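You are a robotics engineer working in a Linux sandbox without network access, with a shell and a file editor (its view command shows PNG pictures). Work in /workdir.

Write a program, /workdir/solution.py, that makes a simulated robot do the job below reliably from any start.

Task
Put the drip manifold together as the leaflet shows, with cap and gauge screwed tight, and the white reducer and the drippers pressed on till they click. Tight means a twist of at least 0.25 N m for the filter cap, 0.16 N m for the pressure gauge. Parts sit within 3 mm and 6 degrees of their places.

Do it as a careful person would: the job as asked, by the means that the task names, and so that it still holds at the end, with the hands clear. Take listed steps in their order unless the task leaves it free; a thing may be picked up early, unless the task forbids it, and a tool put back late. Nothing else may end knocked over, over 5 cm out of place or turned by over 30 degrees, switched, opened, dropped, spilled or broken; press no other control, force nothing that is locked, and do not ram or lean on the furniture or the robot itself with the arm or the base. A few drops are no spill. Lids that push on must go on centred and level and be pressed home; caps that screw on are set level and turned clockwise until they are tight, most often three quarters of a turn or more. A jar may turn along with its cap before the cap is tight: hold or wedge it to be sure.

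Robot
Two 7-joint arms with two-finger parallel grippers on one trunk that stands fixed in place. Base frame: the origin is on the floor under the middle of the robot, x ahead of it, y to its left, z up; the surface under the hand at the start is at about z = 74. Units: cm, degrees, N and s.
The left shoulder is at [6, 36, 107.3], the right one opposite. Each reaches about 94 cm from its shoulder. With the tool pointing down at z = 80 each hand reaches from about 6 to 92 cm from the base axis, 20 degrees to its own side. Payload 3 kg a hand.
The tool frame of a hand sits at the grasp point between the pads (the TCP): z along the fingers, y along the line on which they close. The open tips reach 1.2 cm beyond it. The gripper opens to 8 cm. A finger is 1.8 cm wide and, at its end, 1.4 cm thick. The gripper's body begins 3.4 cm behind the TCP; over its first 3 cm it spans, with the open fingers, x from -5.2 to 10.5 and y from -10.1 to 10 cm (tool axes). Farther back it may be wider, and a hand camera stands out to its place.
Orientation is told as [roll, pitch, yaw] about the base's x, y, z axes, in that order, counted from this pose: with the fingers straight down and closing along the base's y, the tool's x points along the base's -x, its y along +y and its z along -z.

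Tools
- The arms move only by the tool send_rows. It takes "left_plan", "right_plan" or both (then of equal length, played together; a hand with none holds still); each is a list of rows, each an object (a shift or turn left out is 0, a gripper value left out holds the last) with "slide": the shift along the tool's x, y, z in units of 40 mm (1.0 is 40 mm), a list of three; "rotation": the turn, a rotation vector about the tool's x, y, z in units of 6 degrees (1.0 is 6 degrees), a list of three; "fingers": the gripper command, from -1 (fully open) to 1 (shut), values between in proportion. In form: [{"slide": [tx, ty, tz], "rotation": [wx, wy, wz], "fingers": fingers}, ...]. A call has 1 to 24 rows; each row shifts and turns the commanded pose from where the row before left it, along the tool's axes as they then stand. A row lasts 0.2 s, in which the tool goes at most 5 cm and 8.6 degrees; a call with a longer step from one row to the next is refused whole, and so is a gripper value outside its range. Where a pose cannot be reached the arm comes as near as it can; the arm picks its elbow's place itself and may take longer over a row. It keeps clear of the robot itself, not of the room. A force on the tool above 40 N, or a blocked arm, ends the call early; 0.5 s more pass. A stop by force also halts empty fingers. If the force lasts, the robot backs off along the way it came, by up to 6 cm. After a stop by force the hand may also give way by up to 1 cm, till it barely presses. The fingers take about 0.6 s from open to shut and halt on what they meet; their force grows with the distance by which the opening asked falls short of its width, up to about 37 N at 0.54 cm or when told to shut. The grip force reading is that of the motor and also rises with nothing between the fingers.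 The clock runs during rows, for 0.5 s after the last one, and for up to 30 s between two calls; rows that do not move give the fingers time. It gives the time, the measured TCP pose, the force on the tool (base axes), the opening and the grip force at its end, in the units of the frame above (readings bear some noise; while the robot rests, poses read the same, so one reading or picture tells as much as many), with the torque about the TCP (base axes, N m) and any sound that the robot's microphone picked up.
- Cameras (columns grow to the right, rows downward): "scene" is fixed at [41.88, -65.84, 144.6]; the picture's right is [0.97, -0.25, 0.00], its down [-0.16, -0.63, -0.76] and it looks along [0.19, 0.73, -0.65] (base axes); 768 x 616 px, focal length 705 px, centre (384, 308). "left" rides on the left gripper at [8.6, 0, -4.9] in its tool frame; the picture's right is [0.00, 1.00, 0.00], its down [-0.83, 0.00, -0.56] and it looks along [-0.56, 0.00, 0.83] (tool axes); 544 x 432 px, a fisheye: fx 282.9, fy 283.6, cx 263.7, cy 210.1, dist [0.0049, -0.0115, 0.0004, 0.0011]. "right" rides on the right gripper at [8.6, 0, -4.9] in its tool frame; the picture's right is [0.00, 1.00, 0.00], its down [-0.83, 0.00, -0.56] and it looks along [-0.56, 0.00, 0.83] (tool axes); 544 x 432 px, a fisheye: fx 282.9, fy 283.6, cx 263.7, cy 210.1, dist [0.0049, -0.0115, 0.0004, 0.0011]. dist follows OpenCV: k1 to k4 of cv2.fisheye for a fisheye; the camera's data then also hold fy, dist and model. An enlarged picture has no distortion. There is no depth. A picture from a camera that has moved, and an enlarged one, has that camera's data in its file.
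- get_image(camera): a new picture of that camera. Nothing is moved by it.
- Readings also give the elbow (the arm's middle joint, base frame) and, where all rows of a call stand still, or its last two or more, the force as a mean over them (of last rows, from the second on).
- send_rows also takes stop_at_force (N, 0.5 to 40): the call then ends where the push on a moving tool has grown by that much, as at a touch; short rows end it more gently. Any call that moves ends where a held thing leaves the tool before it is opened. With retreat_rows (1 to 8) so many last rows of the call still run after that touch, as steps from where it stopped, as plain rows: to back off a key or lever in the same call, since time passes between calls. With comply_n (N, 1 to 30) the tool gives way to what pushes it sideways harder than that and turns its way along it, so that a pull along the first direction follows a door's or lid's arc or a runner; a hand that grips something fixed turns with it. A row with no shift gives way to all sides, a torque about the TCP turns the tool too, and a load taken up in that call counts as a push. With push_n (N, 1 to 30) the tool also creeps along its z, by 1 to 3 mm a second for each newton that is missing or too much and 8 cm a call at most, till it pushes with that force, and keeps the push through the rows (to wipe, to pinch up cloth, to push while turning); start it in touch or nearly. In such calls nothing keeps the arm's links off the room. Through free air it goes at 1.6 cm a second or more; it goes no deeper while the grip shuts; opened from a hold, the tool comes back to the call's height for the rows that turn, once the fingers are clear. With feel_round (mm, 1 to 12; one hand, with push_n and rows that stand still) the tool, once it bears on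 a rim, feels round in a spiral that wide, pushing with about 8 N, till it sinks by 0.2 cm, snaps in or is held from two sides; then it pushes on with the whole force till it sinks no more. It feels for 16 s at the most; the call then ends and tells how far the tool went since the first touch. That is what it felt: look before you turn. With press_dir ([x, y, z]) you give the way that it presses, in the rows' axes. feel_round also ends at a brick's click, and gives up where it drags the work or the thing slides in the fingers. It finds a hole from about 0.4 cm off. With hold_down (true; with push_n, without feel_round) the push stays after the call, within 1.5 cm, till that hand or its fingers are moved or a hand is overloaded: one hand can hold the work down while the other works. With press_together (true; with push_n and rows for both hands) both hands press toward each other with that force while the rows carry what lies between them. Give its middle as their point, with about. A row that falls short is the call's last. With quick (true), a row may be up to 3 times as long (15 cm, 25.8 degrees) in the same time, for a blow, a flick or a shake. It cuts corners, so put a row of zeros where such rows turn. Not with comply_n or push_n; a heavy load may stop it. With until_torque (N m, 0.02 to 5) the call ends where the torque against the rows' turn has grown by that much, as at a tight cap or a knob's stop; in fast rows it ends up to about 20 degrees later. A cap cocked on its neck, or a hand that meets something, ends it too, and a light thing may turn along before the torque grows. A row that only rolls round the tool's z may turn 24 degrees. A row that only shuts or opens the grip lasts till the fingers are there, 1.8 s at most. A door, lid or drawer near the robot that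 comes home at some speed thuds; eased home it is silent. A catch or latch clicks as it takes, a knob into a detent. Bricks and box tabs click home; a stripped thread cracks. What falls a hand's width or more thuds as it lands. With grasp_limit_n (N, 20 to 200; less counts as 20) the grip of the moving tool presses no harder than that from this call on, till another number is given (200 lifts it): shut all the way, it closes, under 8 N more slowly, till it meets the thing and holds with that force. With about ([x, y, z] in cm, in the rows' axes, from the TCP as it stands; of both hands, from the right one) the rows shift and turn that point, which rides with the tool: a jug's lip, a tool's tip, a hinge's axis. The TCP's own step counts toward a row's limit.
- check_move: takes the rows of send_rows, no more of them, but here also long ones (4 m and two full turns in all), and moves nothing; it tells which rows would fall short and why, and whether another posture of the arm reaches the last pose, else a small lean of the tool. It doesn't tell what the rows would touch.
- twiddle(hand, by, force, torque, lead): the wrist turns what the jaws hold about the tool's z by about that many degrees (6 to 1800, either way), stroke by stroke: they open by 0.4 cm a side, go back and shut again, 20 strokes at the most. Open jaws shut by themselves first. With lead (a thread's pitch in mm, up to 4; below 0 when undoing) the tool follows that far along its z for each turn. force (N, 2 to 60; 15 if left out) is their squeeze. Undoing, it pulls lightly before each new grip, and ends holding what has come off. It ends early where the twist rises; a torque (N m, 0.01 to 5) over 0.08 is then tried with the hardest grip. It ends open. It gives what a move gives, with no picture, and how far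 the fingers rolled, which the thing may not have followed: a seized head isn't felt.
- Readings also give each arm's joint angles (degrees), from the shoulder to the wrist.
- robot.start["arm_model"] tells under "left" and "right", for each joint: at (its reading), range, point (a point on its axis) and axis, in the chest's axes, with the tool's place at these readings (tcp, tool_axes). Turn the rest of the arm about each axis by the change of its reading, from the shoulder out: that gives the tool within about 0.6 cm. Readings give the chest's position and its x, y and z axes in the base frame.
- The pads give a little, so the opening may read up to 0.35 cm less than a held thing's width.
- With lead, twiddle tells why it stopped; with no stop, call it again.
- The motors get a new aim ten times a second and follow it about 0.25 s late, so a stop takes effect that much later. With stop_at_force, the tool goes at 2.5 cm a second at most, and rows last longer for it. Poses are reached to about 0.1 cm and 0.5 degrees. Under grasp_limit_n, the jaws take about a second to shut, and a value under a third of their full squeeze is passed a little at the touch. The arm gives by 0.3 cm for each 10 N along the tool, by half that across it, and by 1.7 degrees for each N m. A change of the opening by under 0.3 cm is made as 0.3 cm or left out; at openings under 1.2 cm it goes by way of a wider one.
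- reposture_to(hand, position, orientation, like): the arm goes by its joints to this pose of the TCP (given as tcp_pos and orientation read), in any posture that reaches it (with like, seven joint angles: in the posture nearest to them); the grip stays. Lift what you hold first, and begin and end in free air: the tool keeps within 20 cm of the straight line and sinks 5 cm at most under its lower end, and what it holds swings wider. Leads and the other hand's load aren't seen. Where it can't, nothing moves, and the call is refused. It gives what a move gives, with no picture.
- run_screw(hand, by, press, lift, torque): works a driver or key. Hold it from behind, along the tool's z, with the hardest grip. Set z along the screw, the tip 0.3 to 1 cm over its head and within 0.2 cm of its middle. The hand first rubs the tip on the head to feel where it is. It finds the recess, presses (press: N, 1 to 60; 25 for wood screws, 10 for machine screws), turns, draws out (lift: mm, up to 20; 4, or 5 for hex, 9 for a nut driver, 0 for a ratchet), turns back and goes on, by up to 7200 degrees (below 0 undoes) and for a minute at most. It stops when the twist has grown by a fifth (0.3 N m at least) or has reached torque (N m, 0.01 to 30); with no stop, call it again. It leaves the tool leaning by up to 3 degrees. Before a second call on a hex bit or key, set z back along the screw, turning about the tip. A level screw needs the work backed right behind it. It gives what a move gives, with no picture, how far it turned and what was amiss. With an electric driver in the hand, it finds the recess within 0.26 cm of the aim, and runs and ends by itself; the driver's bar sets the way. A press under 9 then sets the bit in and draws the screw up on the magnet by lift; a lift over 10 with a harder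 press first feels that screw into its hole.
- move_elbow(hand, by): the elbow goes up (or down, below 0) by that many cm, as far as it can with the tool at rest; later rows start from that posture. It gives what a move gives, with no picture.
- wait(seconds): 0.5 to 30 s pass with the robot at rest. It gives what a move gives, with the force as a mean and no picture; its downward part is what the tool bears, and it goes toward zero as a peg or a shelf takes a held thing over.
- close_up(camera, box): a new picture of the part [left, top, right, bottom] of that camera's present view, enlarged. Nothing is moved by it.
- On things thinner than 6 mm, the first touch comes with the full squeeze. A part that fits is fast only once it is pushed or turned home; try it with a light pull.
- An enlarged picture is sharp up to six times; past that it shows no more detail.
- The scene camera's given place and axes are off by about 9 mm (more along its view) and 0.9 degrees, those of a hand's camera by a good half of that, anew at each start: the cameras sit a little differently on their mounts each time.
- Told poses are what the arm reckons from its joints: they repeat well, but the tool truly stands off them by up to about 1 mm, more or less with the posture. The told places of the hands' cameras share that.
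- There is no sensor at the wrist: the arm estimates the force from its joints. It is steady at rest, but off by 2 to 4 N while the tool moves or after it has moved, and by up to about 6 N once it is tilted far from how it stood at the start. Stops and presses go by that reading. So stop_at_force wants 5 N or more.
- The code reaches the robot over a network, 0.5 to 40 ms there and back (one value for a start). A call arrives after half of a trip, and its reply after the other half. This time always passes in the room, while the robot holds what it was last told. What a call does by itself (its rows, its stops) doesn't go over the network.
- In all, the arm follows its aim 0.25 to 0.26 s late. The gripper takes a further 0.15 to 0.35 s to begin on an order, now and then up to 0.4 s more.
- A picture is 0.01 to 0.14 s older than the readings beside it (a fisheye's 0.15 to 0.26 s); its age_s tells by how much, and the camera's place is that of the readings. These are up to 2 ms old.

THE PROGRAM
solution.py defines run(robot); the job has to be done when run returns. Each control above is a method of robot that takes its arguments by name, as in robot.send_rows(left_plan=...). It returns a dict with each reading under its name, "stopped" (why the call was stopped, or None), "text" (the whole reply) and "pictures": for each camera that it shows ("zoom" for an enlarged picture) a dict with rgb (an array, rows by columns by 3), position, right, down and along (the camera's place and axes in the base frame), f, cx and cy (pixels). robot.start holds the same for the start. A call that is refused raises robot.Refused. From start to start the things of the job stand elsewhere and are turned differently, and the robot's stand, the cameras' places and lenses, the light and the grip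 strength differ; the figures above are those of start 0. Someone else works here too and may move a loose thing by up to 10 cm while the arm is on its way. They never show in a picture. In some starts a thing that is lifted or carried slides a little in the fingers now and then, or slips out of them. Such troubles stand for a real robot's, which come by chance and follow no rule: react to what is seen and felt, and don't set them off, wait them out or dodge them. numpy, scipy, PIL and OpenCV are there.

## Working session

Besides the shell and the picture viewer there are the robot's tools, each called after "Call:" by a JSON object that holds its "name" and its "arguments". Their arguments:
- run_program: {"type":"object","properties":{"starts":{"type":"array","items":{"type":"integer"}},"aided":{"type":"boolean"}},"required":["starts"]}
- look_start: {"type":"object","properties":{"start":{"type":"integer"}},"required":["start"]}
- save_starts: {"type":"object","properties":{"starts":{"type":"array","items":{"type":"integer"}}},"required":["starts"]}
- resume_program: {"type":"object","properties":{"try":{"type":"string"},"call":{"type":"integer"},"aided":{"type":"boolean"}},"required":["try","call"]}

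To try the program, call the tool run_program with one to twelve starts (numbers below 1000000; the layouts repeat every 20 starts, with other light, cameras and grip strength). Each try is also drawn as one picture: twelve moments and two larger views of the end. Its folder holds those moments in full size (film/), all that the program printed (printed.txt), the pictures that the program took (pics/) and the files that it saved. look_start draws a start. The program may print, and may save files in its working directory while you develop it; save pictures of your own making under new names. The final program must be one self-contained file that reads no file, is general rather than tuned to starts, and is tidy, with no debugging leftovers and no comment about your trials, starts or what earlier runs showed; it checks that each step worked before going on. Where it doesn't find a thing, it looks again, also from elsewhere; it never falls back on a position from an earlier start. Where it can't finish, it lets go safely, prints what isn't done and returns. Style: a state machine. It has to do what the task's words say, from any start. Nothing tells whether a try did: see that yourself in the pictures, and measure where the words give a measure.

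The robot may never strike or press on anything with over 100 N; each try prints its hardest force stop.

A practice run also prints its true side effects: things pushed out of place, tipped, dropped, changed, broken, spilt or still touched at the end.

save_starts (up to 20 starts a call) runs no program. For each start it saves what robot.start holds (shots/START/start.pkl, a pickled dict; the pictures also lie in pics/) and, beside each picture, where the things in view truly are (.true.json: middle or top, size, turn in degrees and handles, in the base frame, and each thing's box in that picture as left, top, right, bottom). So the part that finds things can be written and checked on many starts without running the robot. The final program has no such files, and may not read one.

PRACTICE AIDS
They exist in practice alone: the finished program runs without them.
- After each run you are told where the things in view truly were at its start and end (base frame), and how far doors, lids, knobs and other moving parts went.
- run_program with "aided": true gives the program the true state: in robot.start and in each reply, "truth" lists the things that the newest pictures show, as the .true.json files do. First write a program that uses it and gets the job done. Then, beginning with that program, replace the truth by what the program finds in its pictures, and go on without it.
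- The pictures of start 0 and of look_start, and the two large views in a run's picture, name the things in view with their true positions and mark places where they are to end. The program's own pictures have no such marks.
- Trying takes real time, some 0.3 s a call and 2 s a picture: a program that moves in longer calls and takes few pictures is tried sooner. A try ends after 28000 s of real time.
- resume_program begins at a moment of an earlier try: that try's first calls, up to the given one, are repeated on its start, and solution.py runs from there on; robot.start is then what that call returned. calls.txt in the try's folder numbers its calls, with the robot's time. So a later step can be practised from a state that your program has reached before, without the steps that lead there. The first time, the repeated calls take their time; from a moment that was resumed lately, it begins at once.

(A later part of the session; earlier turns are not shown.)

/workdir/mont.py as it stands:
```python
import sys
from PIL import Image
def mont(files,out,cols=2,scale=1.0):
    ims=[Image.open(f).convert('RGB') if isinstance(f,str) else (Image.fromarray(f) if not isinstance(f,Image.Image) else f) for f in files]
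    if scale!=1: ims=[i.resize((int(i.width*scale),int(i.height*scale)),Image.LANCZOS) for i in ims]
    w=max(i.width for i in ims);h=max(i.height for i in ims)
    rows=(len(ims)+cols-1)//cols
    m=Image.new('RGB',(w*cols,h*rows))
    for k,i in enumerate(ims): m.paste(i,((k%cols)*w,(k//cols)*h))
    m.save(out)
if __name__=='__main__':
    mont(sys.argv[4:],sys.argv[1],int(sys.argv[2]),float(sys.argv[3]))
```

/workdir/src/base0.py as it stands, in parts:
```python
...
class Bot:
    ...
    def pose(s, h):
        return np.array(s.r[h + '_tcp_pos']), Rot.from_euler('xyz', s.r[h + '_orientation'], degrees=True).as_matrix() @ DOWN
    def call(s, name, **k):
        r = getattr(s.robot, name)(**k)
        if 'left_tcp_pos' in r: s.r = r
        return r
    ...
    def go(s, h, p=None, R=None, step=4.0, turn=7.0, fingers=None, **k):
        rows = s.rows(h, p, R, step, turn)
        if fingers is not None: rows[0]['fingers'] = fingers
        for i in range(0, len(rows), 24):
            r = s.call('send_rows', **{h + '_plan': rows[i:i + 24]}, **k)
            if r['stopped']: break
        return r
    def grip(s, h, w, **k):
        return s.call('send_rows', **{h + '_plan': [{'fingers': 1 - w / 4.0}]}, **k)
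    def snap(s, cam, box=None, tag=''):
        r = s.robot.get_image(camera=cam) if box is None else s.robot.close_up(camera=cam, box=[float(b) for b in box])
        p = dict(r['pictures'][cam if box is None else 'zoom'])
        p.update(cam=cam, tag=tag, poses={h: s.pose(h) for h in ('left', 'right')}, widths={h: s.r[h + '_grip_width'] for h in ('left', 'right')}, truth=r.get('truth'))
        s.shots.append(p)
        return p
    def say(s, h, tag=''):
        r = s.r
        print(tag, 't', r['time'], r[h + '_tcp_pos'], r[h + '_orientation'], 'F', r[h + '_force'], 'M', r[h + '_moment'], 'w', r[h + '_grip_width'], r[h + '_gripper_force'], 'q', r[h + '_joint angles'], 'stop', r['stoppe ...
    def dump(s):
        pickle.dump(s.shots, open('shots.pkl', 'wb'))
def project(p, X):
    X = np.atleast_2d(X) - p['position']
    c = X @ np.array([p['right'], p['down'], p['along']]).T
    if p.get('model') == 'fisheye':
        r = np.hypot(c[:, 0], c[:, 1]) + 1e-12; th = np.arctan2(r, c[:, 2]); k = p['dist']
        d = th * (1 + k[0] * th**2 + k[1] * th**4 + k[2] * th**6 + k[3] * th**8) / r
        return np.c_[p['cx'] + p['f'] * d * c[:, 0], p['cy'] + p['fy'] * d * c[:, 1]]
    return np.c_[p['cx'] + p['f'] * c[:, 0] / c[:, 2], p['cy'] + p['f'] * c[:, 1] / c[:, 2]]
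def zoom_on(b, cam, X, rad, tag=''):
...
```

View /workdir/v/a.png

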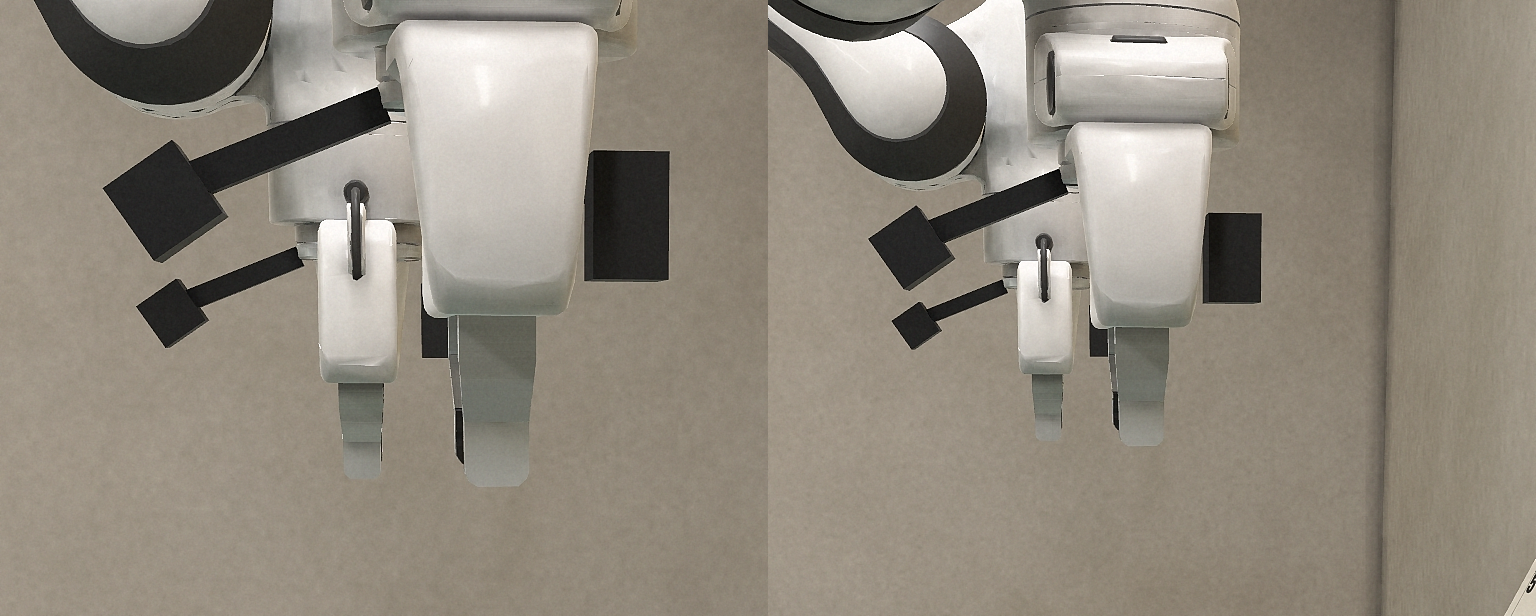

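View /workdir/v/b.png

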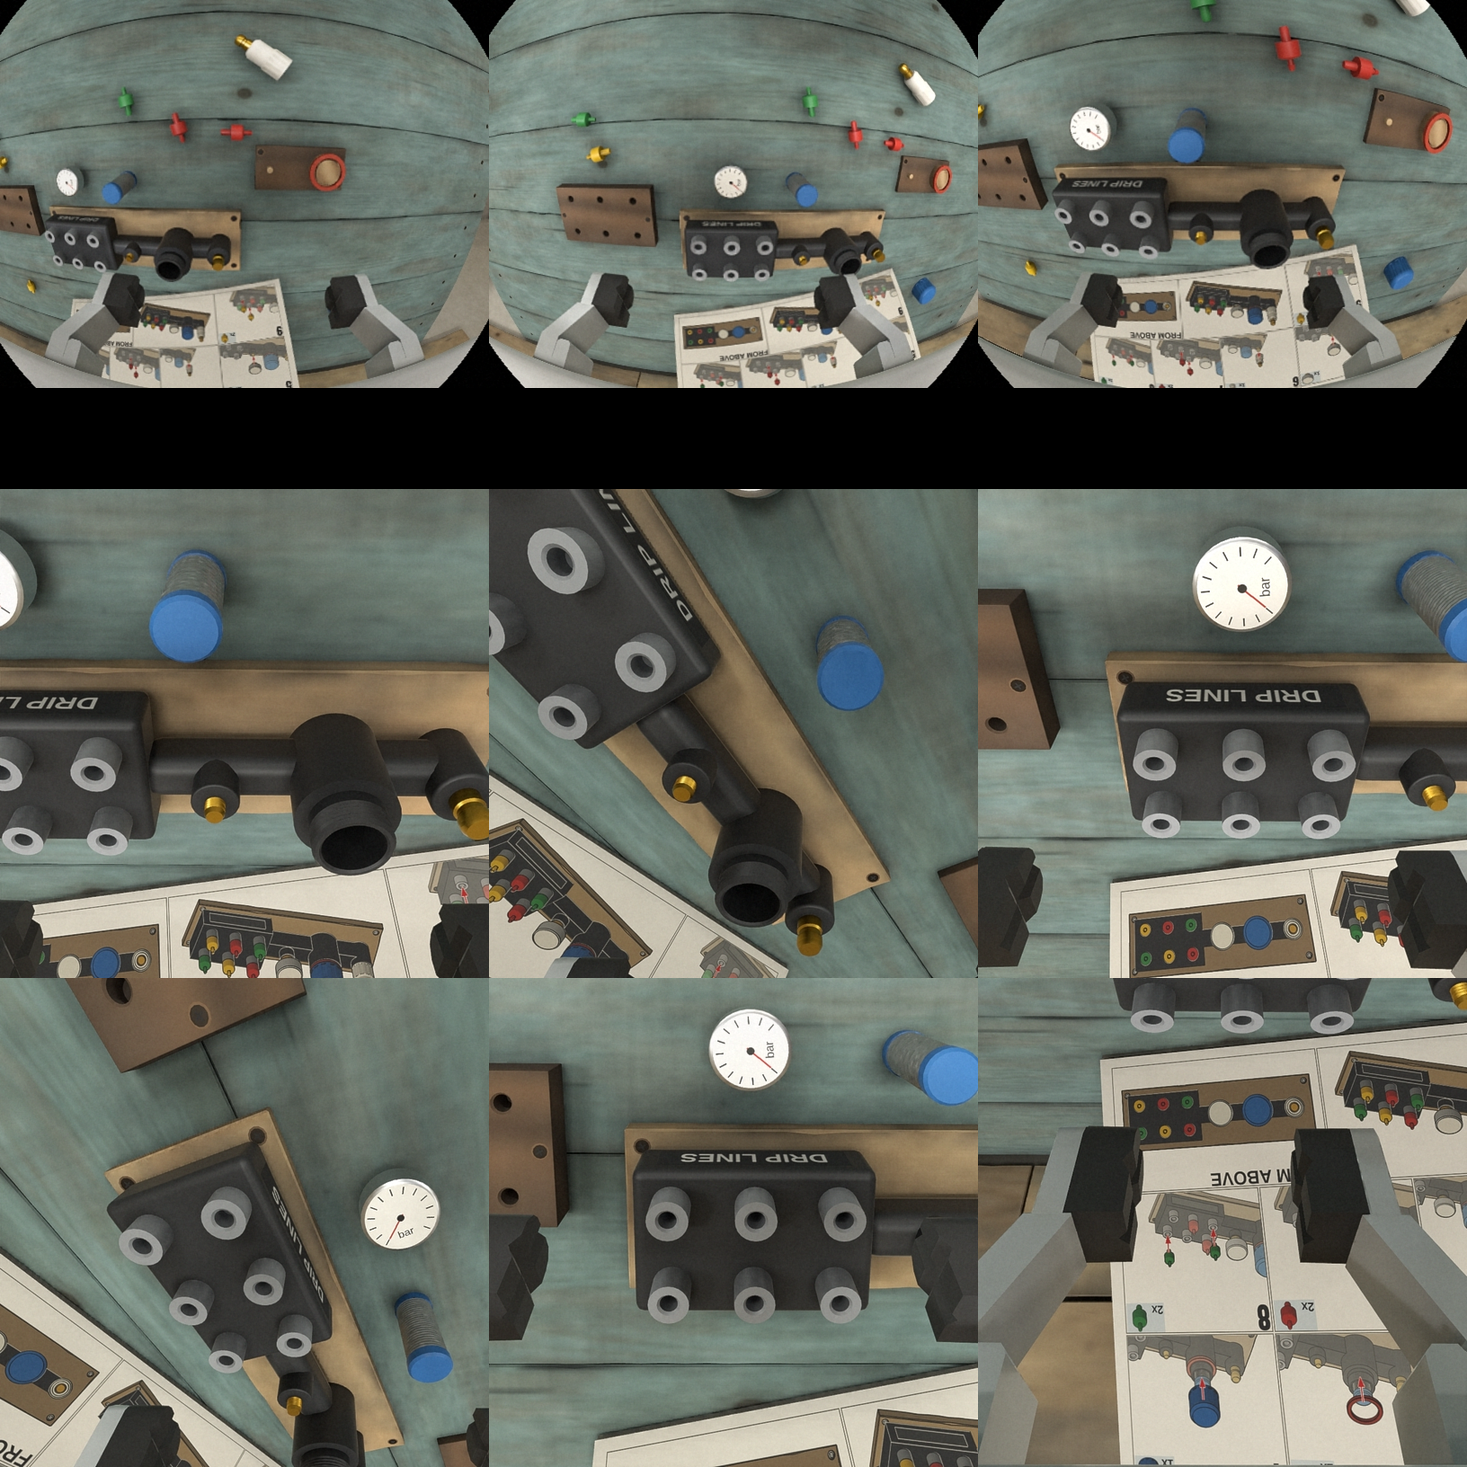

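```bash
cd /workdir; python3 - <<'EOF'
import pickle,json,numpy as np
from mont import mont
exec(open('src/base0.py').read())
ims=[]
for s in range(20):
    st=pickle.load(open(f'shots/{s}/start.pkl','rb'))
    out=[]
    for h in ['left','right']:
        p=st['pictures'][h]; im=p['rgb']
        med=np.median(im[20:150,150:400].reshape(-1,3),0)
        cols=[]
        for t in json.load(open(f'shots/{s}/pics/000_{h}.true.json'))['things']:
            if 'box' in t and t['name'] in('dripper','filter cap') and len(cols)<3:
                u,v=project(p,np.array(t['centre'],float))[0].astype(int)
                if 60<u<480 and 20<v<400: cols.append(np.median(im[v-2:v+3,u-2:u+3].reshape(-1,3),0).astype(int).tolist())
        out.append(f'{med} {cols}')
        if s in(2,5,9,12,13,16): ims.append(im)
    print(s,' | '.join(out))
mont(ims,'v/a.png',4,0.7)
EOF
```

```text
0 [114. 125. 111.] [[76, 135, 193], [109, 88, 34]] | [119. 133. 121.] [[67, 128, 186], [209, 80, 67], [221, 83, 71]]
1 [125. 144. 135.] [[71, 140, 211], [196, 78, 66], [231, 86, 73]] | [100. 102.  92.] [[115, 48, 35], [88, 58, 52], [50, 85, 54]]
2 [ 96. 107. 100.] [[63, 114, 175], [88, 161, 99]] | [ 97. 117. 116.] [[154, 58, 50], [189, 87, 80], [71, 141, 86]]
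3 [ 98. 117. 111.] [[99, 148, 206]] | [112. 126. 117.] [[155, 101, 90], [155, 58, 48], [88, 160, 93]]
4 [ 97. 109. 101.] [[55, 98, 149], [133, 60, 51], [172, 58, 50]] | [119. 143. 130.] [[191, 75, 64], [87, 177, 99], [59, 115, 67]]
5 [104. 119. 111.] [[81, 138, 198], [90, 43, 38], [44, 79, 50]] | [113. 133. 125.] [[70, 137, 205], [151, 72, 61], [185, 74, 66]]
6 [ 93. 108. 103.] [[94, 136, 184], [200, 87, 80]] | [125. 145. 138.] [[194, 64, 53], [102, 198, 117], [107, 185, 120]]
7 [126. 133. 119.] [[90, 148, 211], [180, 56, 45], [255, 120, 106]] | [121. 135. 123.] [[54, 98, 145], [179, 70, 61], [209, 68, 56]]
8 [139. 160. 151.] [[87, 162, 243], [72, 122, 81], [225, 196, 66]] | [112. 129. 122.] [[156, 55, 49], [160, 61, 55], [49, 91, 55]]
9 [108. 124. 116.] [[54, 98, 152]] | [120. 138. 129.] [[60, 111, 167], [217, 82, 71], [161, 50, 41]]
10 [103. 111. 103.] [[203, 80, 70], [163, 104, 96], [100, 139, 99]] | [126. 149. 146.] [[104, 32, 27], [158, 54, 47], [48, 102, 58]]
11 [ 98. 108.  97.] [[83, 131, 182], [97, 96, 74]] | [121. 134. 123.] [[59, 114, 172], [138, 83, 74], [178, 83, 73]]
12 [118. 132. 120.] [[73, 140, 205], [178, 97, 83], [176, 152, 85]] | [133. 150. 141.] [[40, 80, 124], [236, 90, 79], [241, 96, 84]]
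13 [ 95. 108. 102.] [[67, 108, 160], [87, 54, 51], [134, 51, 43]] | [102. 117. 108.] [[192, 89, 80], [133, 90, 79], [57, 104, 61]]
14 [ 97. 109. 101.] [[43, 87, 133], [181, 58, 48], [203, 81, 71]] | [101. 116. 103.] [[101, 34, 26], [91, 155, 93], [51, 112, 56]]
15 [125. 145. 133.] [[58, 116, 172], [106, 62, 55]] | [127. 144. 133.] [[55, 102, 153], [142, 81, 69], [154, 57, 47]]
16 [ 98. 120. 118.] [[50, 104, 168]] | [126. 145. 141.] [[69, 130, 199], [226, 75, 61], [233, 104, 96]]
17 [110. 123. 111.] [[69, 130, 189], [118, 48, 40], [111, 103, 50]] | [103. 115. 100.] [[33, 66, 96], [191, 63, 51], [198, 72, 59]]
18 [102. 121. 115.] [[59, 118, 182]] | [119. 136. 126.] [[211, 69, 56], [223, 93, 82], [86, 155, 87]]
19 [117. 129. 115.] [[193, 77, 64], [62, 116, 64]] | [132. 143. 129.] [[167, 61, 52], [93, 171, 98], [69, 105, 69]]
```

View /workdir/v/a.png

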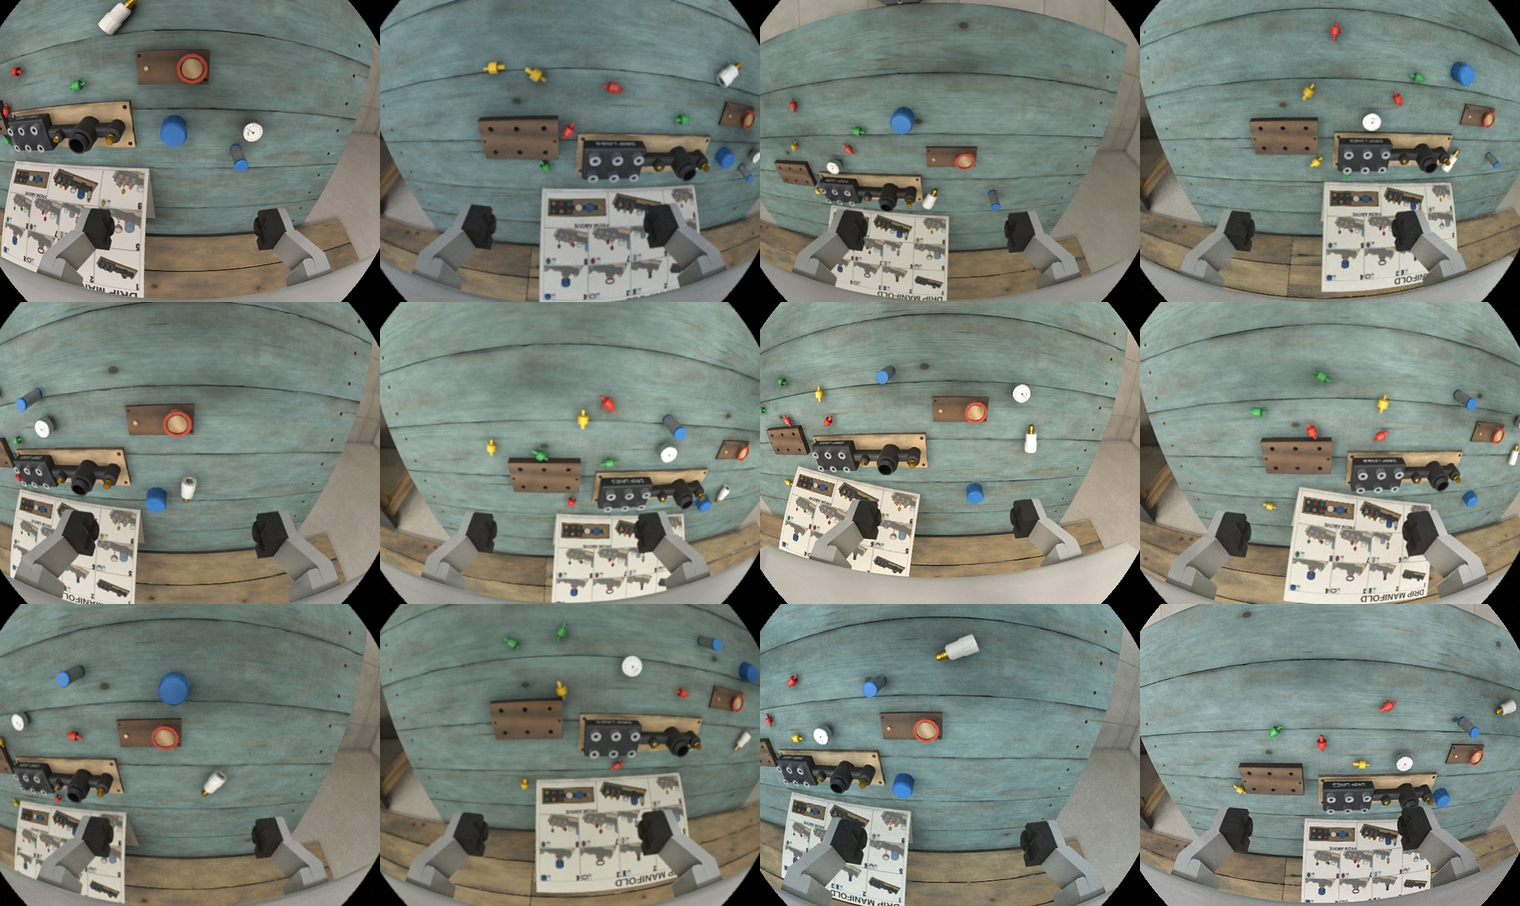

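```bash
cd /workdir; cat > src/10_geom.py <<'EOF'
import math
from collections import namedtuple

import cv2
import numpy as np
from scipy.optimize import least_squares
from scipy.spatial.transform import Rotation

# ---------------------------------------------------------------- frames and solids

EX, EY, EZ = np.eye(3)
FINGERS_DOWN = np.diag([-1.0, 1.0, -1.0])


def unit(v):
    return np.asarray(v, float) / np.linalg.norm(v)


def turn(axis, degrees):
    return Rotation.from_rotvec(unit(axis) * math.radians(degrees)).as_matrix()


def spin(vector):
    """The rotation for a rotation vector in degrees."""
    return cv2.Rodrigues(np.radians(np.asarray(vector, float)))[0]


def angle_between(a, b):
    return math.degrees(math.atan2(np.linalg.norm(np.cross(a, b)), np.dot(a, b)))


def swing(a, b):
    """The shortest rotation that takes direction a to direction b."""
    axis = np.cross(a, b)
    if np.linalg.norm(axis) < 1e-9:
        return np.eye(3) if np.dot(a, b) > 0 else turn(np.cross(a, [0.3, 0.5, 0.8]), 180)
    return turn(axis, angle_between(a, b))


def aim(yaw=0.0, tilt=0.0, lean=0.0):
    """Tool axes, counted from fingers down; a positive tilt raises the hand's camera."""
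    return turn(EZ, yaw) @ FINGERS_DOWN @ turn(EY, tilt) @ turn(EX, lean)


class Frame:
    """A place p and axes R (as columns)."""

    def __init__(self, p=(0, 0, 0), R=None):
        self.p = np.array(p, float)
        self.R = np.eye(3) if R is None else np.array(R, float)

    def __call__(self, points):
        return np.asarray(points, float) @ self.R.T + self.p

    def __matmul__(self, other):
        return Frame(self(other.p), self.R @ other.R)

    def local(self, points):
        return (np.asarray(points, float) - self.p) @ self.R

    def inverse(self):
        return Frame(-self.p @ self.R, self.R.T)

    def moved(self, shift):
        return Frame(self.p + shift, self.R)

    def slid(self, shift):
        return Frame(self(shift), self.R)

    @property
    def axis(self):
        return self.R[:, 2]


def flat_frame(x, y, z, yaw):
    return Frame((x, y, z), turn(EZ, yaw))


def ring_points(radius, z, at=(0, 0), count=48):
    a = np.arange(count) * 2 * math.pi / count
    return np.c_[at[0] + radius * np.cos(a), at[1] + radius * np.sin(a), np.full(count, float(z))]


def lathe(profile, at=(0, 0)):
    """Points of a convex round solid, from (radius, z) pairs."""
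    return np.vstack([ring_points(r, z, at) for r, z in profile])


def corners(low, high):
    return np.array([[x, y, z] for x in (low[0], high[0]) for y in (low[1], high[1])
                     for z in (low[2], high[2])], float)


class Box:
    def __init__(self, frame, low, high):
        low, high = np.array(low, float), np.array(high, float)
        self.frame, self.half = frame.slid((low + high) / 2), abs(high - low) / 2

    def distance(self, points):
        d = abs(self.frame.local(points)) - self.half
        return np.linalg.norm(np.maximum(d, 0), axis=-1) + np.minimum(d.max(-1), 0)

    def hides(self, eye, points):
        """Which of the points lie behind the box as seen from the eye."""
        start = self.frame.local(eye)
        way = self.frame.local(points) - start
        way[abs(way) < 1e-9] = 1e-9
        a, b = (-self.half - start) / way, (self.half - start) / way
        enter, leave = np.minimum(a, b).max(-1), np.maximum(a, b).min(-1)
        return (enter < leave) & (enter > 0) & (enter < 1)


class Cylinder(Box):
    def __init__(self, frame, radius, bottom, top):
        super().__init__(frame, (-radius, -radius, bottom), (radius, radius, top))

    def distance(self, points):
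        q = self.frame.local(points)
        r, z = np.hypot(q[..., 0], q[..., 1]) - self.half[0], abs(q[..., 2]) - self.half[2]
        return np.hypot(np.maximum(r, 0), np.maximum(z, 0)) + np.minimum(np.maximum(r, z), 0)


EOF
cat > src/20_view.py <<'EOF'
# ---------------------------------------------------------------- pictures and model fitting

class View:
    """A picture, its camera, and the solids that may hide things in it."""

    def __init__(self, picture, mount=None, gain=(1, 1, 1), screens=()):
        axes = np.c_[picture["right"], picture["down"], picture["along"]]
        self.told = Frame(picture["position"], Rotation.from_matrix(axes).as_matrix())
        self.camera = self.told @ (mount or Frame())
        self.rgb = picture["rgb"] * np.array(gain, np.float32) if "rgb" in picture else None
        self.f = np.array([picture["f"], picture.get("fy", picture["f"])])
        self.middle = np.array([picture["cx"], picture["cy"]]) - 0.5
        self.lens = picture["dist"] if picture.get("model") == "fisheye" else None
        self.size = np.array(picture["rgb"].shape[1::-1])
        self.screens = list(screens)
        self.maps = {}

    def bend(self, a):
        k, s = self.lens, a * a
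        return a * (1 + s * (k[0] + s * (k[1] + s * (k[2] + s * k[3]))))

    def pixels(self, q):
        """Pixels of points given in the camera's axes."""
        if self.lens is None:
            return q[..., :2] / np.maximum(q[..., 2:], 1e-3) * self.f + self.middle
        r = np.linalg.norm(q[..., :2], axis=-1, keepdims=True) + 1e-12
        return q[..., :2] / r * self.bend(np.arctan2(r, q[..., 2:])) * self.f + self.middle

    def project(self, points):
        return self.pixels(self.camera.local(points))

    def rays(self, pixels):
        q = (np.asarray(pixels, float) - self.middle) / self.f
        if self.lens is None:
            return np.concatenate([q, np.ones_like(q[..., :1])], -1) @ self.camera.R.T
        r = np.linalg.norm(q, axis=-1, keepdims=True) + 1e-12
        a = r
        for _ in range(3):
            a = a + r - self.bend(a)
        return np.concatenate([q / r * np.sin(a), np.cos(a)], -1) @ self.camera.R.T

    def on_level(self, pixels, z):
        rays = self.rays(pixels)
        return self.camera.p + rays * (z - self.camera.p[2]) / np.minimum(rays[..., 2:], -1e-3)

    def shows(self, points, margin=3):
        points = np.atleast_2d(points)
        q = self.camera.local(points)
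        uv = self.pixels(q)
        seen = (uv > margin).all(-1) & (uv < self.size - 1 - margin).all(-1)
        seen &= q[..., 2] > 0.55 * np.linalg.norm(q, axis=-1)
        for screen in self.screens:
            seen &= ~screen.hides(self.camera.p, points)
        return seen

    def map(self, colour):
        """How much each pixel has of a colour; over 1 where it clearly has it."""
        if colour not in self.maps:
            r, g, b = cv2.split(cv2.GaussianBlur(self.rgb, (0, 0), 0.7))
            self.maps[colour] = COLOURS[colour](r, g, b, (r + g + b) / 3 + 25).astype(np.float32)
        return self.maps[colour]

    def sample(self, colour, pixels):
        uv = np.asarray(pixels, np.float32).reshape(-1, pixels.shape[-2], 2)
        values = cv2.remap(self.map(colour), uv, None, cv2.INTER_LINEAR, borderMode=cv2.BORDER_REPLICATE)
        return values.reshape(pixels.shape[:-1])


COLOURS = {
    "red": lambda r, g, b, s: (r - 1.5 * g + 0.5 * b) / s / 0.42,
    "green": lambda r, g, b, s: (g - np.maximum(r, b)) / s / 0.24,
    "yellow": lambda r, g, b, s: (np.minimum(r, 1.25 * g) - b - np.maximum(r - 1.6 * g, 0)) / s / 0.62,
    "blue": lambda r, g, b, s: (b - 0.5 * r - 0.5 * g) / s / 0.27,
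    "white": lambda r, g, b, s: (np.minimum(r, b) - 100) / 55,
    "light": lambda r, g, b, s: (s - 75) / 40,
    "dark": lambda r, g, b, s: (125 - s) / 30,
    "warm": lambda r, g, b, s: (r - 0.5 * g - 0.5 * b) / s / 0.1,
}

Piece = namedtuple("Piece", "points colour")
Fit = namedtuple("Fit", "x support count error")


class Shape:
    """Convex pieces; their joint outline is what a picture shows. A piece of no colour only hides."""

    def __init__(self, pieces):
        self.pieces = pieces
        self.points = np.vstack([piece.points for piece in pieces])
        self.starts = np.cumsum([0] + [len(piece.points) for piece in pieces])

    def hulls(self, uv):
        return [a + cv2.convexHull(uv[a:b].astype(np.float32), returnPoints=False)[:, 0]
                for a, b in zip(self.starts, self.starts[1:])]

    def outline(self, uv, spacing):
        """For each piece: its colour, samples of its free outline as blends of two points, their normals."""
        hulls = self.hulls(uv)
        sides = [uv[np.roll(h, -1)] - uv[h] for h in hulls]
        lengths = [np.linalg.norm(s, axis=1) + 1e-9 for s in sides]
        normals = [np.c_[s[:, 1], -s[:, 0]] / n[:, None] for s, n in zip(sides, lengths)]
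        for i, (piece, hull) in enumerate(zip(self.pieces, hulls)):
            if piece.colour is None or len(hull) < 3:
                continue
            run = np.r_[0, np.cumsum(lengths[i])]
            at = np.linspace(0, run[-1], int(np.clip(run[-1] / spacing, 12, 90)), endpoint=False)
            side = np.searchsorted(run, at, side="right") - 1
            a, b, t = hull[side], np.roll(hull, -1)[side], ((at - run[side]) / lengths[i][side])[:, None]
            spot = uv[a] * (1 - t) + uv[b] * t + 1.5 * normals[i][side]
            free = np.ones(len(at), bool)
            for j, other in enumerate(hulls):
                if j != i and len(other) > 2:
                    free &= (spot @ normals[j].T - (uv[other] * normals[j]).sum(1)).max(1) > 0.5
            yield piece.colour, a[free], b[free], t[free], normals[i][side][free]


def find_edges(view, colour, spots, normals, reach):
    """Along each normal: how far off the colour ends, and how sharply."""
    steps = np.arange(-reach - 2, reach + 2.1, 0.5)
    lines = spots[:, None] + steps[None, :, None] * normals[:, None]
    across = normals[:, None, ::-1] * [1, -1]
    values = sum(view.sample(colour, lines + k * across) for k in (-1.0, 0.0, 1.0)) / 3
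    drop, steps = values[:, :-6] - values[:, 6:], steps[3:-3]
    best = np.clip(np.argmax(drop * (1 - 0.5 * (steps / steps[-1]) ** 2), axis=1), 1, len(steps) - 2)
    before, peak, after = (drop[np.arange(len(best)), best + k] for k in (-1, 0, 1))
    bias = np.clip((after - before) / np.maximum(4 * peak - 2 * before - 2 * after, 1e-6), -1, 1)
    return steps[best] + 0.5 * bias, peak


def fit(shape, place, x, spread, views, reaches):
    """Move the shape's outline onto the edges in the views.

    place(x, view) gives the shape's points in the camera's axes; spread tells how far each of x may be
    off; reaches tells, round by round, how far (cm) edges are looked for.
    """
    x = first = np.array(x, float)
    spread = np.array(spread, float)
    support, count, error = 0.0, 0, 9.0
    for reach in reaches:
        marks, count = [], 0
        for view in views:
            q = place(x, view)
            scale = view.f[0] / np.linalg.norm(q.mean(0))
            uv, found = view.pixels(q), []
            for colour, a, b, t, normals in shape.outline(uv, max(3.0, 0.1 * scale)):
                spots = q[a] * (1 - t) + q[b] * t
                seen = view.shows(view.camera(spots)) if len(a) else np.zeros(0, bool)
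                if seen.any():
                    a, b, t, normals, spots = a[seen], b[seen], t[seen], normals[seen], view.pixels(spots[seen])
                    off, sharp = find_edges(view, colour, spots, normals, max(2.5, round(reach * scale)))
                    weight = np.clip((sharp - 0.1) / 0.25, 0, 1)
                    found.append((a, b, t, normals, (spots * normals).sum(1) + off, weight))
                    count += len(a)
            if found:
                marks.append((view, max(0.7, reach * scale / 6), *map(np.concatenate, zip(*found))))
        if count < 8:
            return Fit(x, 0.0, count, 9.0)

        def misses(x):
            out = []
            for view, _, a, b, t, normals, edge, _ in marks:
                q = place(x, view)
                out.append((view.pixels(q[a] * (1 - t) + q[b] * t) * normals).sum(1) - edge)
            return np.concatenate(out)

        weights = np.concatenate([m[-1] for m in marks])
        slack = np.concatenate([np.full(len(m[-1]), m[1]) for m in marks])
        here = misses(x)
        slope = np.stack([(misses(x + d) - here) / 1e-3 for d in 1e-3 * np.eye(len(x))], 1)
        step = np.zeros(len(x))
        for soft in (3, 2, 1, 1, 1, 1):
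            w = weights / (1 + ((here + slope @ step) / (soft * slack)) ** 2) / slack ** 2 / 4
            normal = slope.T @ (slope * w[:, None]) + np.diag(spread ** -2.0)
            step = -np.linalg.solve(normal, slope.T @ (w * here) + (x - first) / spread ** 2)
        x = x + step
        left = abs(here + slope @ step)
        good = (weights > 0.3) & (left < 2.2 * slack)
        support, error = good.mean(), float(np.sqrt(np.mean(left[good] ** 2))) if good.any() else 9.0
    return Fit(x, support, count, error)


EOF
cat > dev.py <<'EOF'
import pickle, glob, json, sys, numpy as np, cv2
from mont import mont
np.set_printoptions(precision=3, suppress=True, linewidth=200)
for f in sorted(glob.glob('/workdir/src/[0-9]*.py')): exec(compile(open(f).read(),f,'exec'))
def draw(view,shape,q,im=None,col=(255,0,255),k=1):
    if im is None: im=cv2.resize(np.clip(view.rgb,0,255).astype(np.uint8),None,fx=k,fy=k,interpolation=cv2.INTER_CUBIC)
    uv=view.pixels(q)
    for c,a,b,t,n in shape.outline(uv,3):
        P=q[a]*(1-t)+q[b]*t
        if not len(P): continue
        ok=view.shows(view.camera(P))
        for (u,v),o in zip((view.pixels(P)+0.5)*k-0.5,ok):
            if abs(u)<5000 and abs(v)<5000: cv2.circle(im,(int(round(u*16)),int(round(v*16))),10,col if o else (0,255,255),-1,cv2.LINE_AA,4)
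    return im
def crop(im,uv,pad=20,size=384):
    lo=uv.min(0)-pad;hi=uv.max(0)+pad;c=(lo+hi)/2;s=(hi-lo).max()/size
    M=np.array([[s,0,c[0]-s*size/2],[0,s,c[1]-s*size/2]])
    return cv2.warpAffine(im,M,(size,size),flags=cv2.INTER_LINEAR|cv2.WARP_INVERSE_MAP)
EOF
cat > exp/e2.py <<'EOF'
def look(b,h,X,yaw,tilt,dist,rad,tag,roll=0):
    R=aim(yaw,tilt,roll); d=np.array([-0.562,0,0.827])
    p=np.array(X)-R@(d*dist+[8.6,0,-4.9])
    b.go(h,p,R); b.call('wait',seconds=0.7); b.say(h,tag)
    return zoom_on(b,h,X,rad,tag)
def run(robot):
    b = Bot(robot)
    b.go('right',[50,-40,105],aim(0))
    for yaw,tilt,d in [(0,30,22),(0,0,25),(70,10,23),(-70,10,23),(0,15,35)]:
        look(b,'left',[70.3,-0.3,80],yaw,tilt,d,7.5,'sock')
    for yaw,tilt,d in [(0,30,24),(0,0,27),(60,10,25),(-60,10,25),(0,-20,27)]:
        look(b,'left',[70.3,15,81],yaw,tilt,d,9,'pins')
    for nm,X,r in [('filter',[64.8,10,77],4.5),('gauge',[64.1,1,75.6],3.5),('dripper',[53.8,10.9,75],3),('dripper2',[57.6,18,75],3),('reducer',[48.4,28.2,75.5],5),('seal',[63,37.2,76.2],4),('stand',[63,33,75],9)]:
        for yaw,tilt,d in [(0,30,20),(50,0,22),(-40,-20,26)][:2 if nm in('stand','dripper2') else 3]:
            look(b,'left',X,yaw,tilt,d,r,nm)
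    for yaw,tilt,d in [(0,20,20),(30,0,22),(-20,-20,26)]:
        look(b,'left',[88.8,44.9,76],yaw,tilt,d,4,'cap')
    b.go('left',[50,40,105],aim(0))
    for yaw,tilt,d in [(0,30,22),(0,0,25),(70,10,23),(-70,10,23),(0,15,35)]:
        look(b,'right',[70.3,-0.3,80],yaw,tilt,d,7.5,'sock')
    for yaw,tilt,d in [(0,30,25),(50,0,27)]:
        look(b,'right',[70,-17,75],yaw,tilt,d,10,'rack')
    b.go('right',[60,5,112],aim(0,-5)); b.snap('right',tag='leaf')
    b.go('right',[66,-15,108],aim(45,0)); b.snap('right',tag='leaf')
    b.go('right',[60,-20,100],aim(90,0)); zoom_on(b,'scene',b.pose('right')[0]+[0,0,9],18,'hand')
    b.go('right',[60,-20,100],aim(-90,0)); b.grip('right',2); zoom_on(b,'scene',b.pose('right')[0]+[0,0,9],18,'hand')
    b.snap('scene',tag='leaf')
    b.dump()
EOF
cat src/base0.py exp/e2.py > solution.py
```

```text
(no output)
```

Call:
{"name": "run_program", "arguments": {"starts": [14], "aided": true}}

```text
start 14: the program ran to its end; ended at 170 s after 130 calls; force stops 0; side effects: none; picture: runs/005_start14/film.png
truly, at the start (base frame, cm): mesh filter middle [64.8, 10.0, 77.0], turned 174.0 degrees; rubber seal middle [63.0, 37.2, 76.2], turned -90.0 degrees; filter cap middle [88.8, 44.9, 75.9], turned -175.0 degrees; pressure gauge middle [64.1, 1.0, 75.6], turned -175.0 degrees; pressure reducer middle [48.4, 28.2, 75.5], turned -34.0 degrees; dripper middle [57.6, 18.0, 75.0], turned 118.0 degrees; dripper middle [58.3, 25.3, 75.0], turned -92.0 degrees; dripper middle [55.9, -19.3, 75.0], turned -94.0 degrees; dripper middle [53.8, 10.9, 75.0], turned 12.0 degrees; dripper middle [60.9, -17.3, 75.0], turned -167.0 degrees; dripper middle [89.1, -20.7, 75.0], turned -97.0 degrees
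truly, at the end (base frame, cm): mesh filter middle [64.8, 10.0, 77.0], turned 174.0 degrees; rubber seal middle [63.0, 37.2, 76.2], turned -90.0 degrees; filter cap middle [88.8, 44.9, 75.9], turned -175.0 degrees; pressure gauge middle [64.1, 1.0, 75.6], turned -175.0 degrees; pressure reducer middle [48.4, 28.2, 75.5], turned -34.0 degrees; dripper middle [57.6, 18.0, 75.0], turned 118.0 degrees; dripper middle [58.3, 25.3, 75.0], turned -92.0 degrees; dripper middle [55.9, -19.3, 75.0], turned -94.0 degrees; dripper middle [53.8, 10.9, 75.0], turned 12.0 degrees; dripper middle [60.9, -17.3, 75.0], turned -167.0 degrees; dripper middle [89.1, -20.7, 75.0], turned -97.0 degrees
[-1.7, 1.5, 0.1] M [-0.03, -0.36, 0.06] w 8.0 0.1 q [21.7, -17.7, -18.3, 173.8, 42.1, 8.8, -77.5] stop None
seal t 99.7 [66.57, 37.18, 87.55] [-0.3, 30.2, -0.2] F [-0.3, -1.2, 0.4] M [-0.09, 0.05, -0.1] w 8.0 0.1 q [4.1, 42.2, -6.6, 83.3, 3.6, 85.1, -3.5] stop None
seal t 103.2 [60.57, 34.28, 89.47] [-0.1, -0.1, 50.0] F [0.7, 1.2, -0.6] M [-0.11, 0.12, 0.2] w 8.0 0.1 q [16.7, 15.2, -14.7, 128.1, 6.2, 37.2, 47.5] stop None
seal t 107.8 [54.3, 44.42, 89.76] [-0.1, -19.8, -39.8] F [-1.1, 1.5, -0.4] M [-0.1, -0.34, 0.06] w 8.0 0.0 q [-10.2, 5.0, 0.4, 144.5, 41.8, 22.8, -87.4] stop None
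stand t 111.3 [66.54, 33.06, 86.45] [0.1, 29.7, -0.1] F [-0.4, -0.4, -0.5] M [-0.07, 0.02, 0.03] w 8.0 0.1 q [9.6, 43.0, -9.2, 83.9, 6.7, 83.5, -1.6] stop None
stand t 114.8 [60.54, 30.05, 88.26] [0.1, 0.1, 49.9] F [-0.7, 2.1, 0.7] M [-0.25, 0.03, 0.01] w 8.0 0.1 q [24.7, 17.4, -18.2, 127.4, 9.1, 36.5, 49.8] stop None
cap t 118.4 [81.17, 40.46, 87.96] [1.9, 13.9, 16.0] F [-0.2, 0.9, 0.0] M [-0.27, -0.04, 0.25] w 8.0 0.1 q [-0.6, 70.2, -9.4, 32.5, 9.7, 91.8, 9.9] stop None
cap t 120.9 [85.56, 43.06, 89.29] [0.0, 0.1, 29.8] F [1.1, 0.5, -1.0] M [0.07, 0.11, 0.06] w 8.0 0.0 q [0.2, 64.4, -12.0, 43.7, 11.4, 72.8, 21.3] stop None
cap t 124.3 [78.13, 48.74, 89.63] [-0.1, -19.8, -19.9] F [-2.2, 2.0, 0.2] M [-0.11, -0.25, 0.23] w 8.0 0.0 q [-13.2, 37.0, 2.7, 96.8, 17.2, 30.3, -44.8] stop None
sock t 131.0 [70.37, -5.94, 95.01] [-0.2, 25.7, -0.2] F [0.8, -1.8, -1.0] M [0.1, 0.01, -0.05] w 8.0 0.0 q [20.7, 68.7, 4.9, 24.6, 5.7, 110.4, 24.4] stop None
sock t 133.9 [64.91, -0.31, 95.76] [0.1, 0.1, 0.2] F [0.8, -0.8, -0.1] M [0.13, 0.09, -0.06] w 8.0 0.0 q [28.2, 30.9, 3.6, 91.7, -2.0, 57.5, 32.1] stop None
sock t 137.8 [69.65, -1.98, 94.67] [0.1, 10.0, 69.8] F [0.9, -0.9, -0.6] M [0.1, 0.22, -0.07] w 8.0 0.1 q [22.0, 44.3, 11.5, 70.2, -14.7, 74.6, -34.0] stop None
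sock t 143.5 [69.69, 1.35, 94.64] [0.2, 9.8, -69.9] F [0.4, 0.5, -1.1] M [0.15, -0.06, -0.08] w 8.0 0.0 q [31.6, 40.5, -4.5, 78.0, 14.5, 60.7, 91.1] stop None
sock t 147.5 [65.84, -0.31, 106.08] [0.1, 15.0, 0.1] F [0.2, -1.4, -1.9] M [0.22, 0.04, -0.21] w 8.0 0.2 q [25.0, 39.6, 5.9, 60.3, 3.8, 93.2, 29.8] stop None
rack t 150.6 [72.79, -16.32, 92.04] [0.1, 29.2, 0.1] F [1.5, -1.7, -1.9] M [0.17, 0.02, -0.11] w 8.0 0.0 q [12.7, 68.9, 4.4, 28.5, 3.6, 110.8, 15.8] stop None
rack t 154.3 [65.73, -22.03, 92.42] [-0.2, -0.1, 49.8] F [0.4, -1.5, 0.5] M [0.28, 0.04, -0.01] w 8.0 0.1 q [0.4, 21.7, 13.5, 112.7, -7.0, 46.2, -32.0] stop None
```

```bash
cd /workdir; python3 - <<'EOF'
import json,numpy as np
for s in range(20):
    T={}
    for c in ['scene','left','right']:
        for t in json.load(open(f'shots/{s}/pics/000_{c}.true.json'))['things']: T[(t['name'],tuple(t['centre']))]=t
    for (n,c),t in T.items():
        r=min(np.hypot(c[0]-6,c[1]-y) for y in(36,-36))
        if r>77 and n!='leaflet': print(s,n,c,t['yaw'],t['foot_top_z'],'r %.1f d %.1f'%(r,np.hypot(r,107.3-c[2])))
import pickle
from mont import mont
S=pickle.load(open('runs/005_start14/shots.pkl','rb'))
print([(i,s['tag']) for i,s in enumerate(S)])
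mont([S[i]['rgb'] for i in (5,8,9,12,14,15,16,18,21,23,26,32)],'v/b.png',4,0.7)
mont([S[i]['rgb'] for i in (-3,-2)],'v/a.png',2)
EOF
```

```text
3 pressure reducer (83.6, 21.2, 75.5) -21.0 [73.8, 77.1] r 79.0 d 85.2
3 dripper (90.9, -39.6, 75.0) -94.0 [73.7, 76.3] r 85.0 d 90.9
4 mesh filter (81.7, 11.3, 77.0) -176.0 [74.0, 80.0] r 79.6 d 85.2
5 pressure reducer (81.8, 18.6, 75.5) -113.0 [73.8, 77.1] r 77.8 d 84.0
5 dripper (86.4, -12.3, 75.0) -175.0 [74.0, 76.0] r 83.8 d 89.8
5 dripper (82.3, -20.1, 75.0) 44.0 [73.9, 76.1] r 77.9 d 84.4
7 filter cap (86.4, 20.2, 75.9) 73.0 [74.0, 77.9] r 81.9 d 87.7
9 filter cap (83.0, 11.7, 75.9) -116.0 [74.0, 77.9] r 80.7 d 86.6
10 dripper (76.2, 0.0, 75.0) 90.0 [74.0, 76.0] r 78.9 d 85.2
11 dripper (84.5, -33.6, 75.0) -42.0 [74.0, 76.0] r 78.5 d 84.9
12 filter cap (83.3, 29.3, 75.9) -96.0 [74.0, 77.9] r 77.6 d 83.7
13 dripper (78.2, -5.8, 75.0) -2.0 [74.0, 76.0] r 78.3 d 84.7
13 dripper (84.4, -30.5, 75.0) -104.0 [73.7, 76.3] r 78.6 d 85.0
14 filter cap (88.8, 44.9, 75.9) -175.0 [74.0, 77.9] r 83.3 d 89.0
14 dripper (89.1, -20.7, 75.0) -97.0 [74.0, 76.1] r 84.5 d 90.5
15 filter cap (82.6, 17.2, 75.9) 15.0 [74.0, 77.9] r 78.9 d 84.9
15 dripper (93.6, -42.4, 75.0) 112.0 [74.0, 76.0] r 87.8 d 93.6
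16 dripper (75.5, -0.5, 75.0) 82.0 [74.0, 76.0] r 78.0 d 84.5
[(0, 'sock'), (1, 'sock'), (2, 'sock'), (3, 'sock'), (4, 'sock'), (5, 'pins'), (6, 'pins'), (7, 'pins'), (8, 'pins'), (9, 'pins'), (10, 'filter'), (11, 'filter'), (12, 'filter'), (13, 'gauge'), (14, 'gauge'), (15, 'gauge'), (16, 'dripper'), (17, 'dripper'), (18, 'dripper'), (19, 'dripper2'), (20, 'dripper2'), (21, 'reducer'), (22, 'reducer'), (23, 'reducer'), (24, 'seal'), (25, 'seal'), (26, 'seal'), (27, 'stand'), (28, 'stand'), (29, 'cap'), (30, 'cap'), (31, 'cap'), (32, 'sock'), (33, 'sock'), (34, 'sock'), (35, 'sock'), (36, 'sock'), (37, 'rack'), (38, 'rack'), (39, 'leaf'), (40, 'leaf'), (41, 'hand'), (42, 'hand'), (43, 'leaf')]
```

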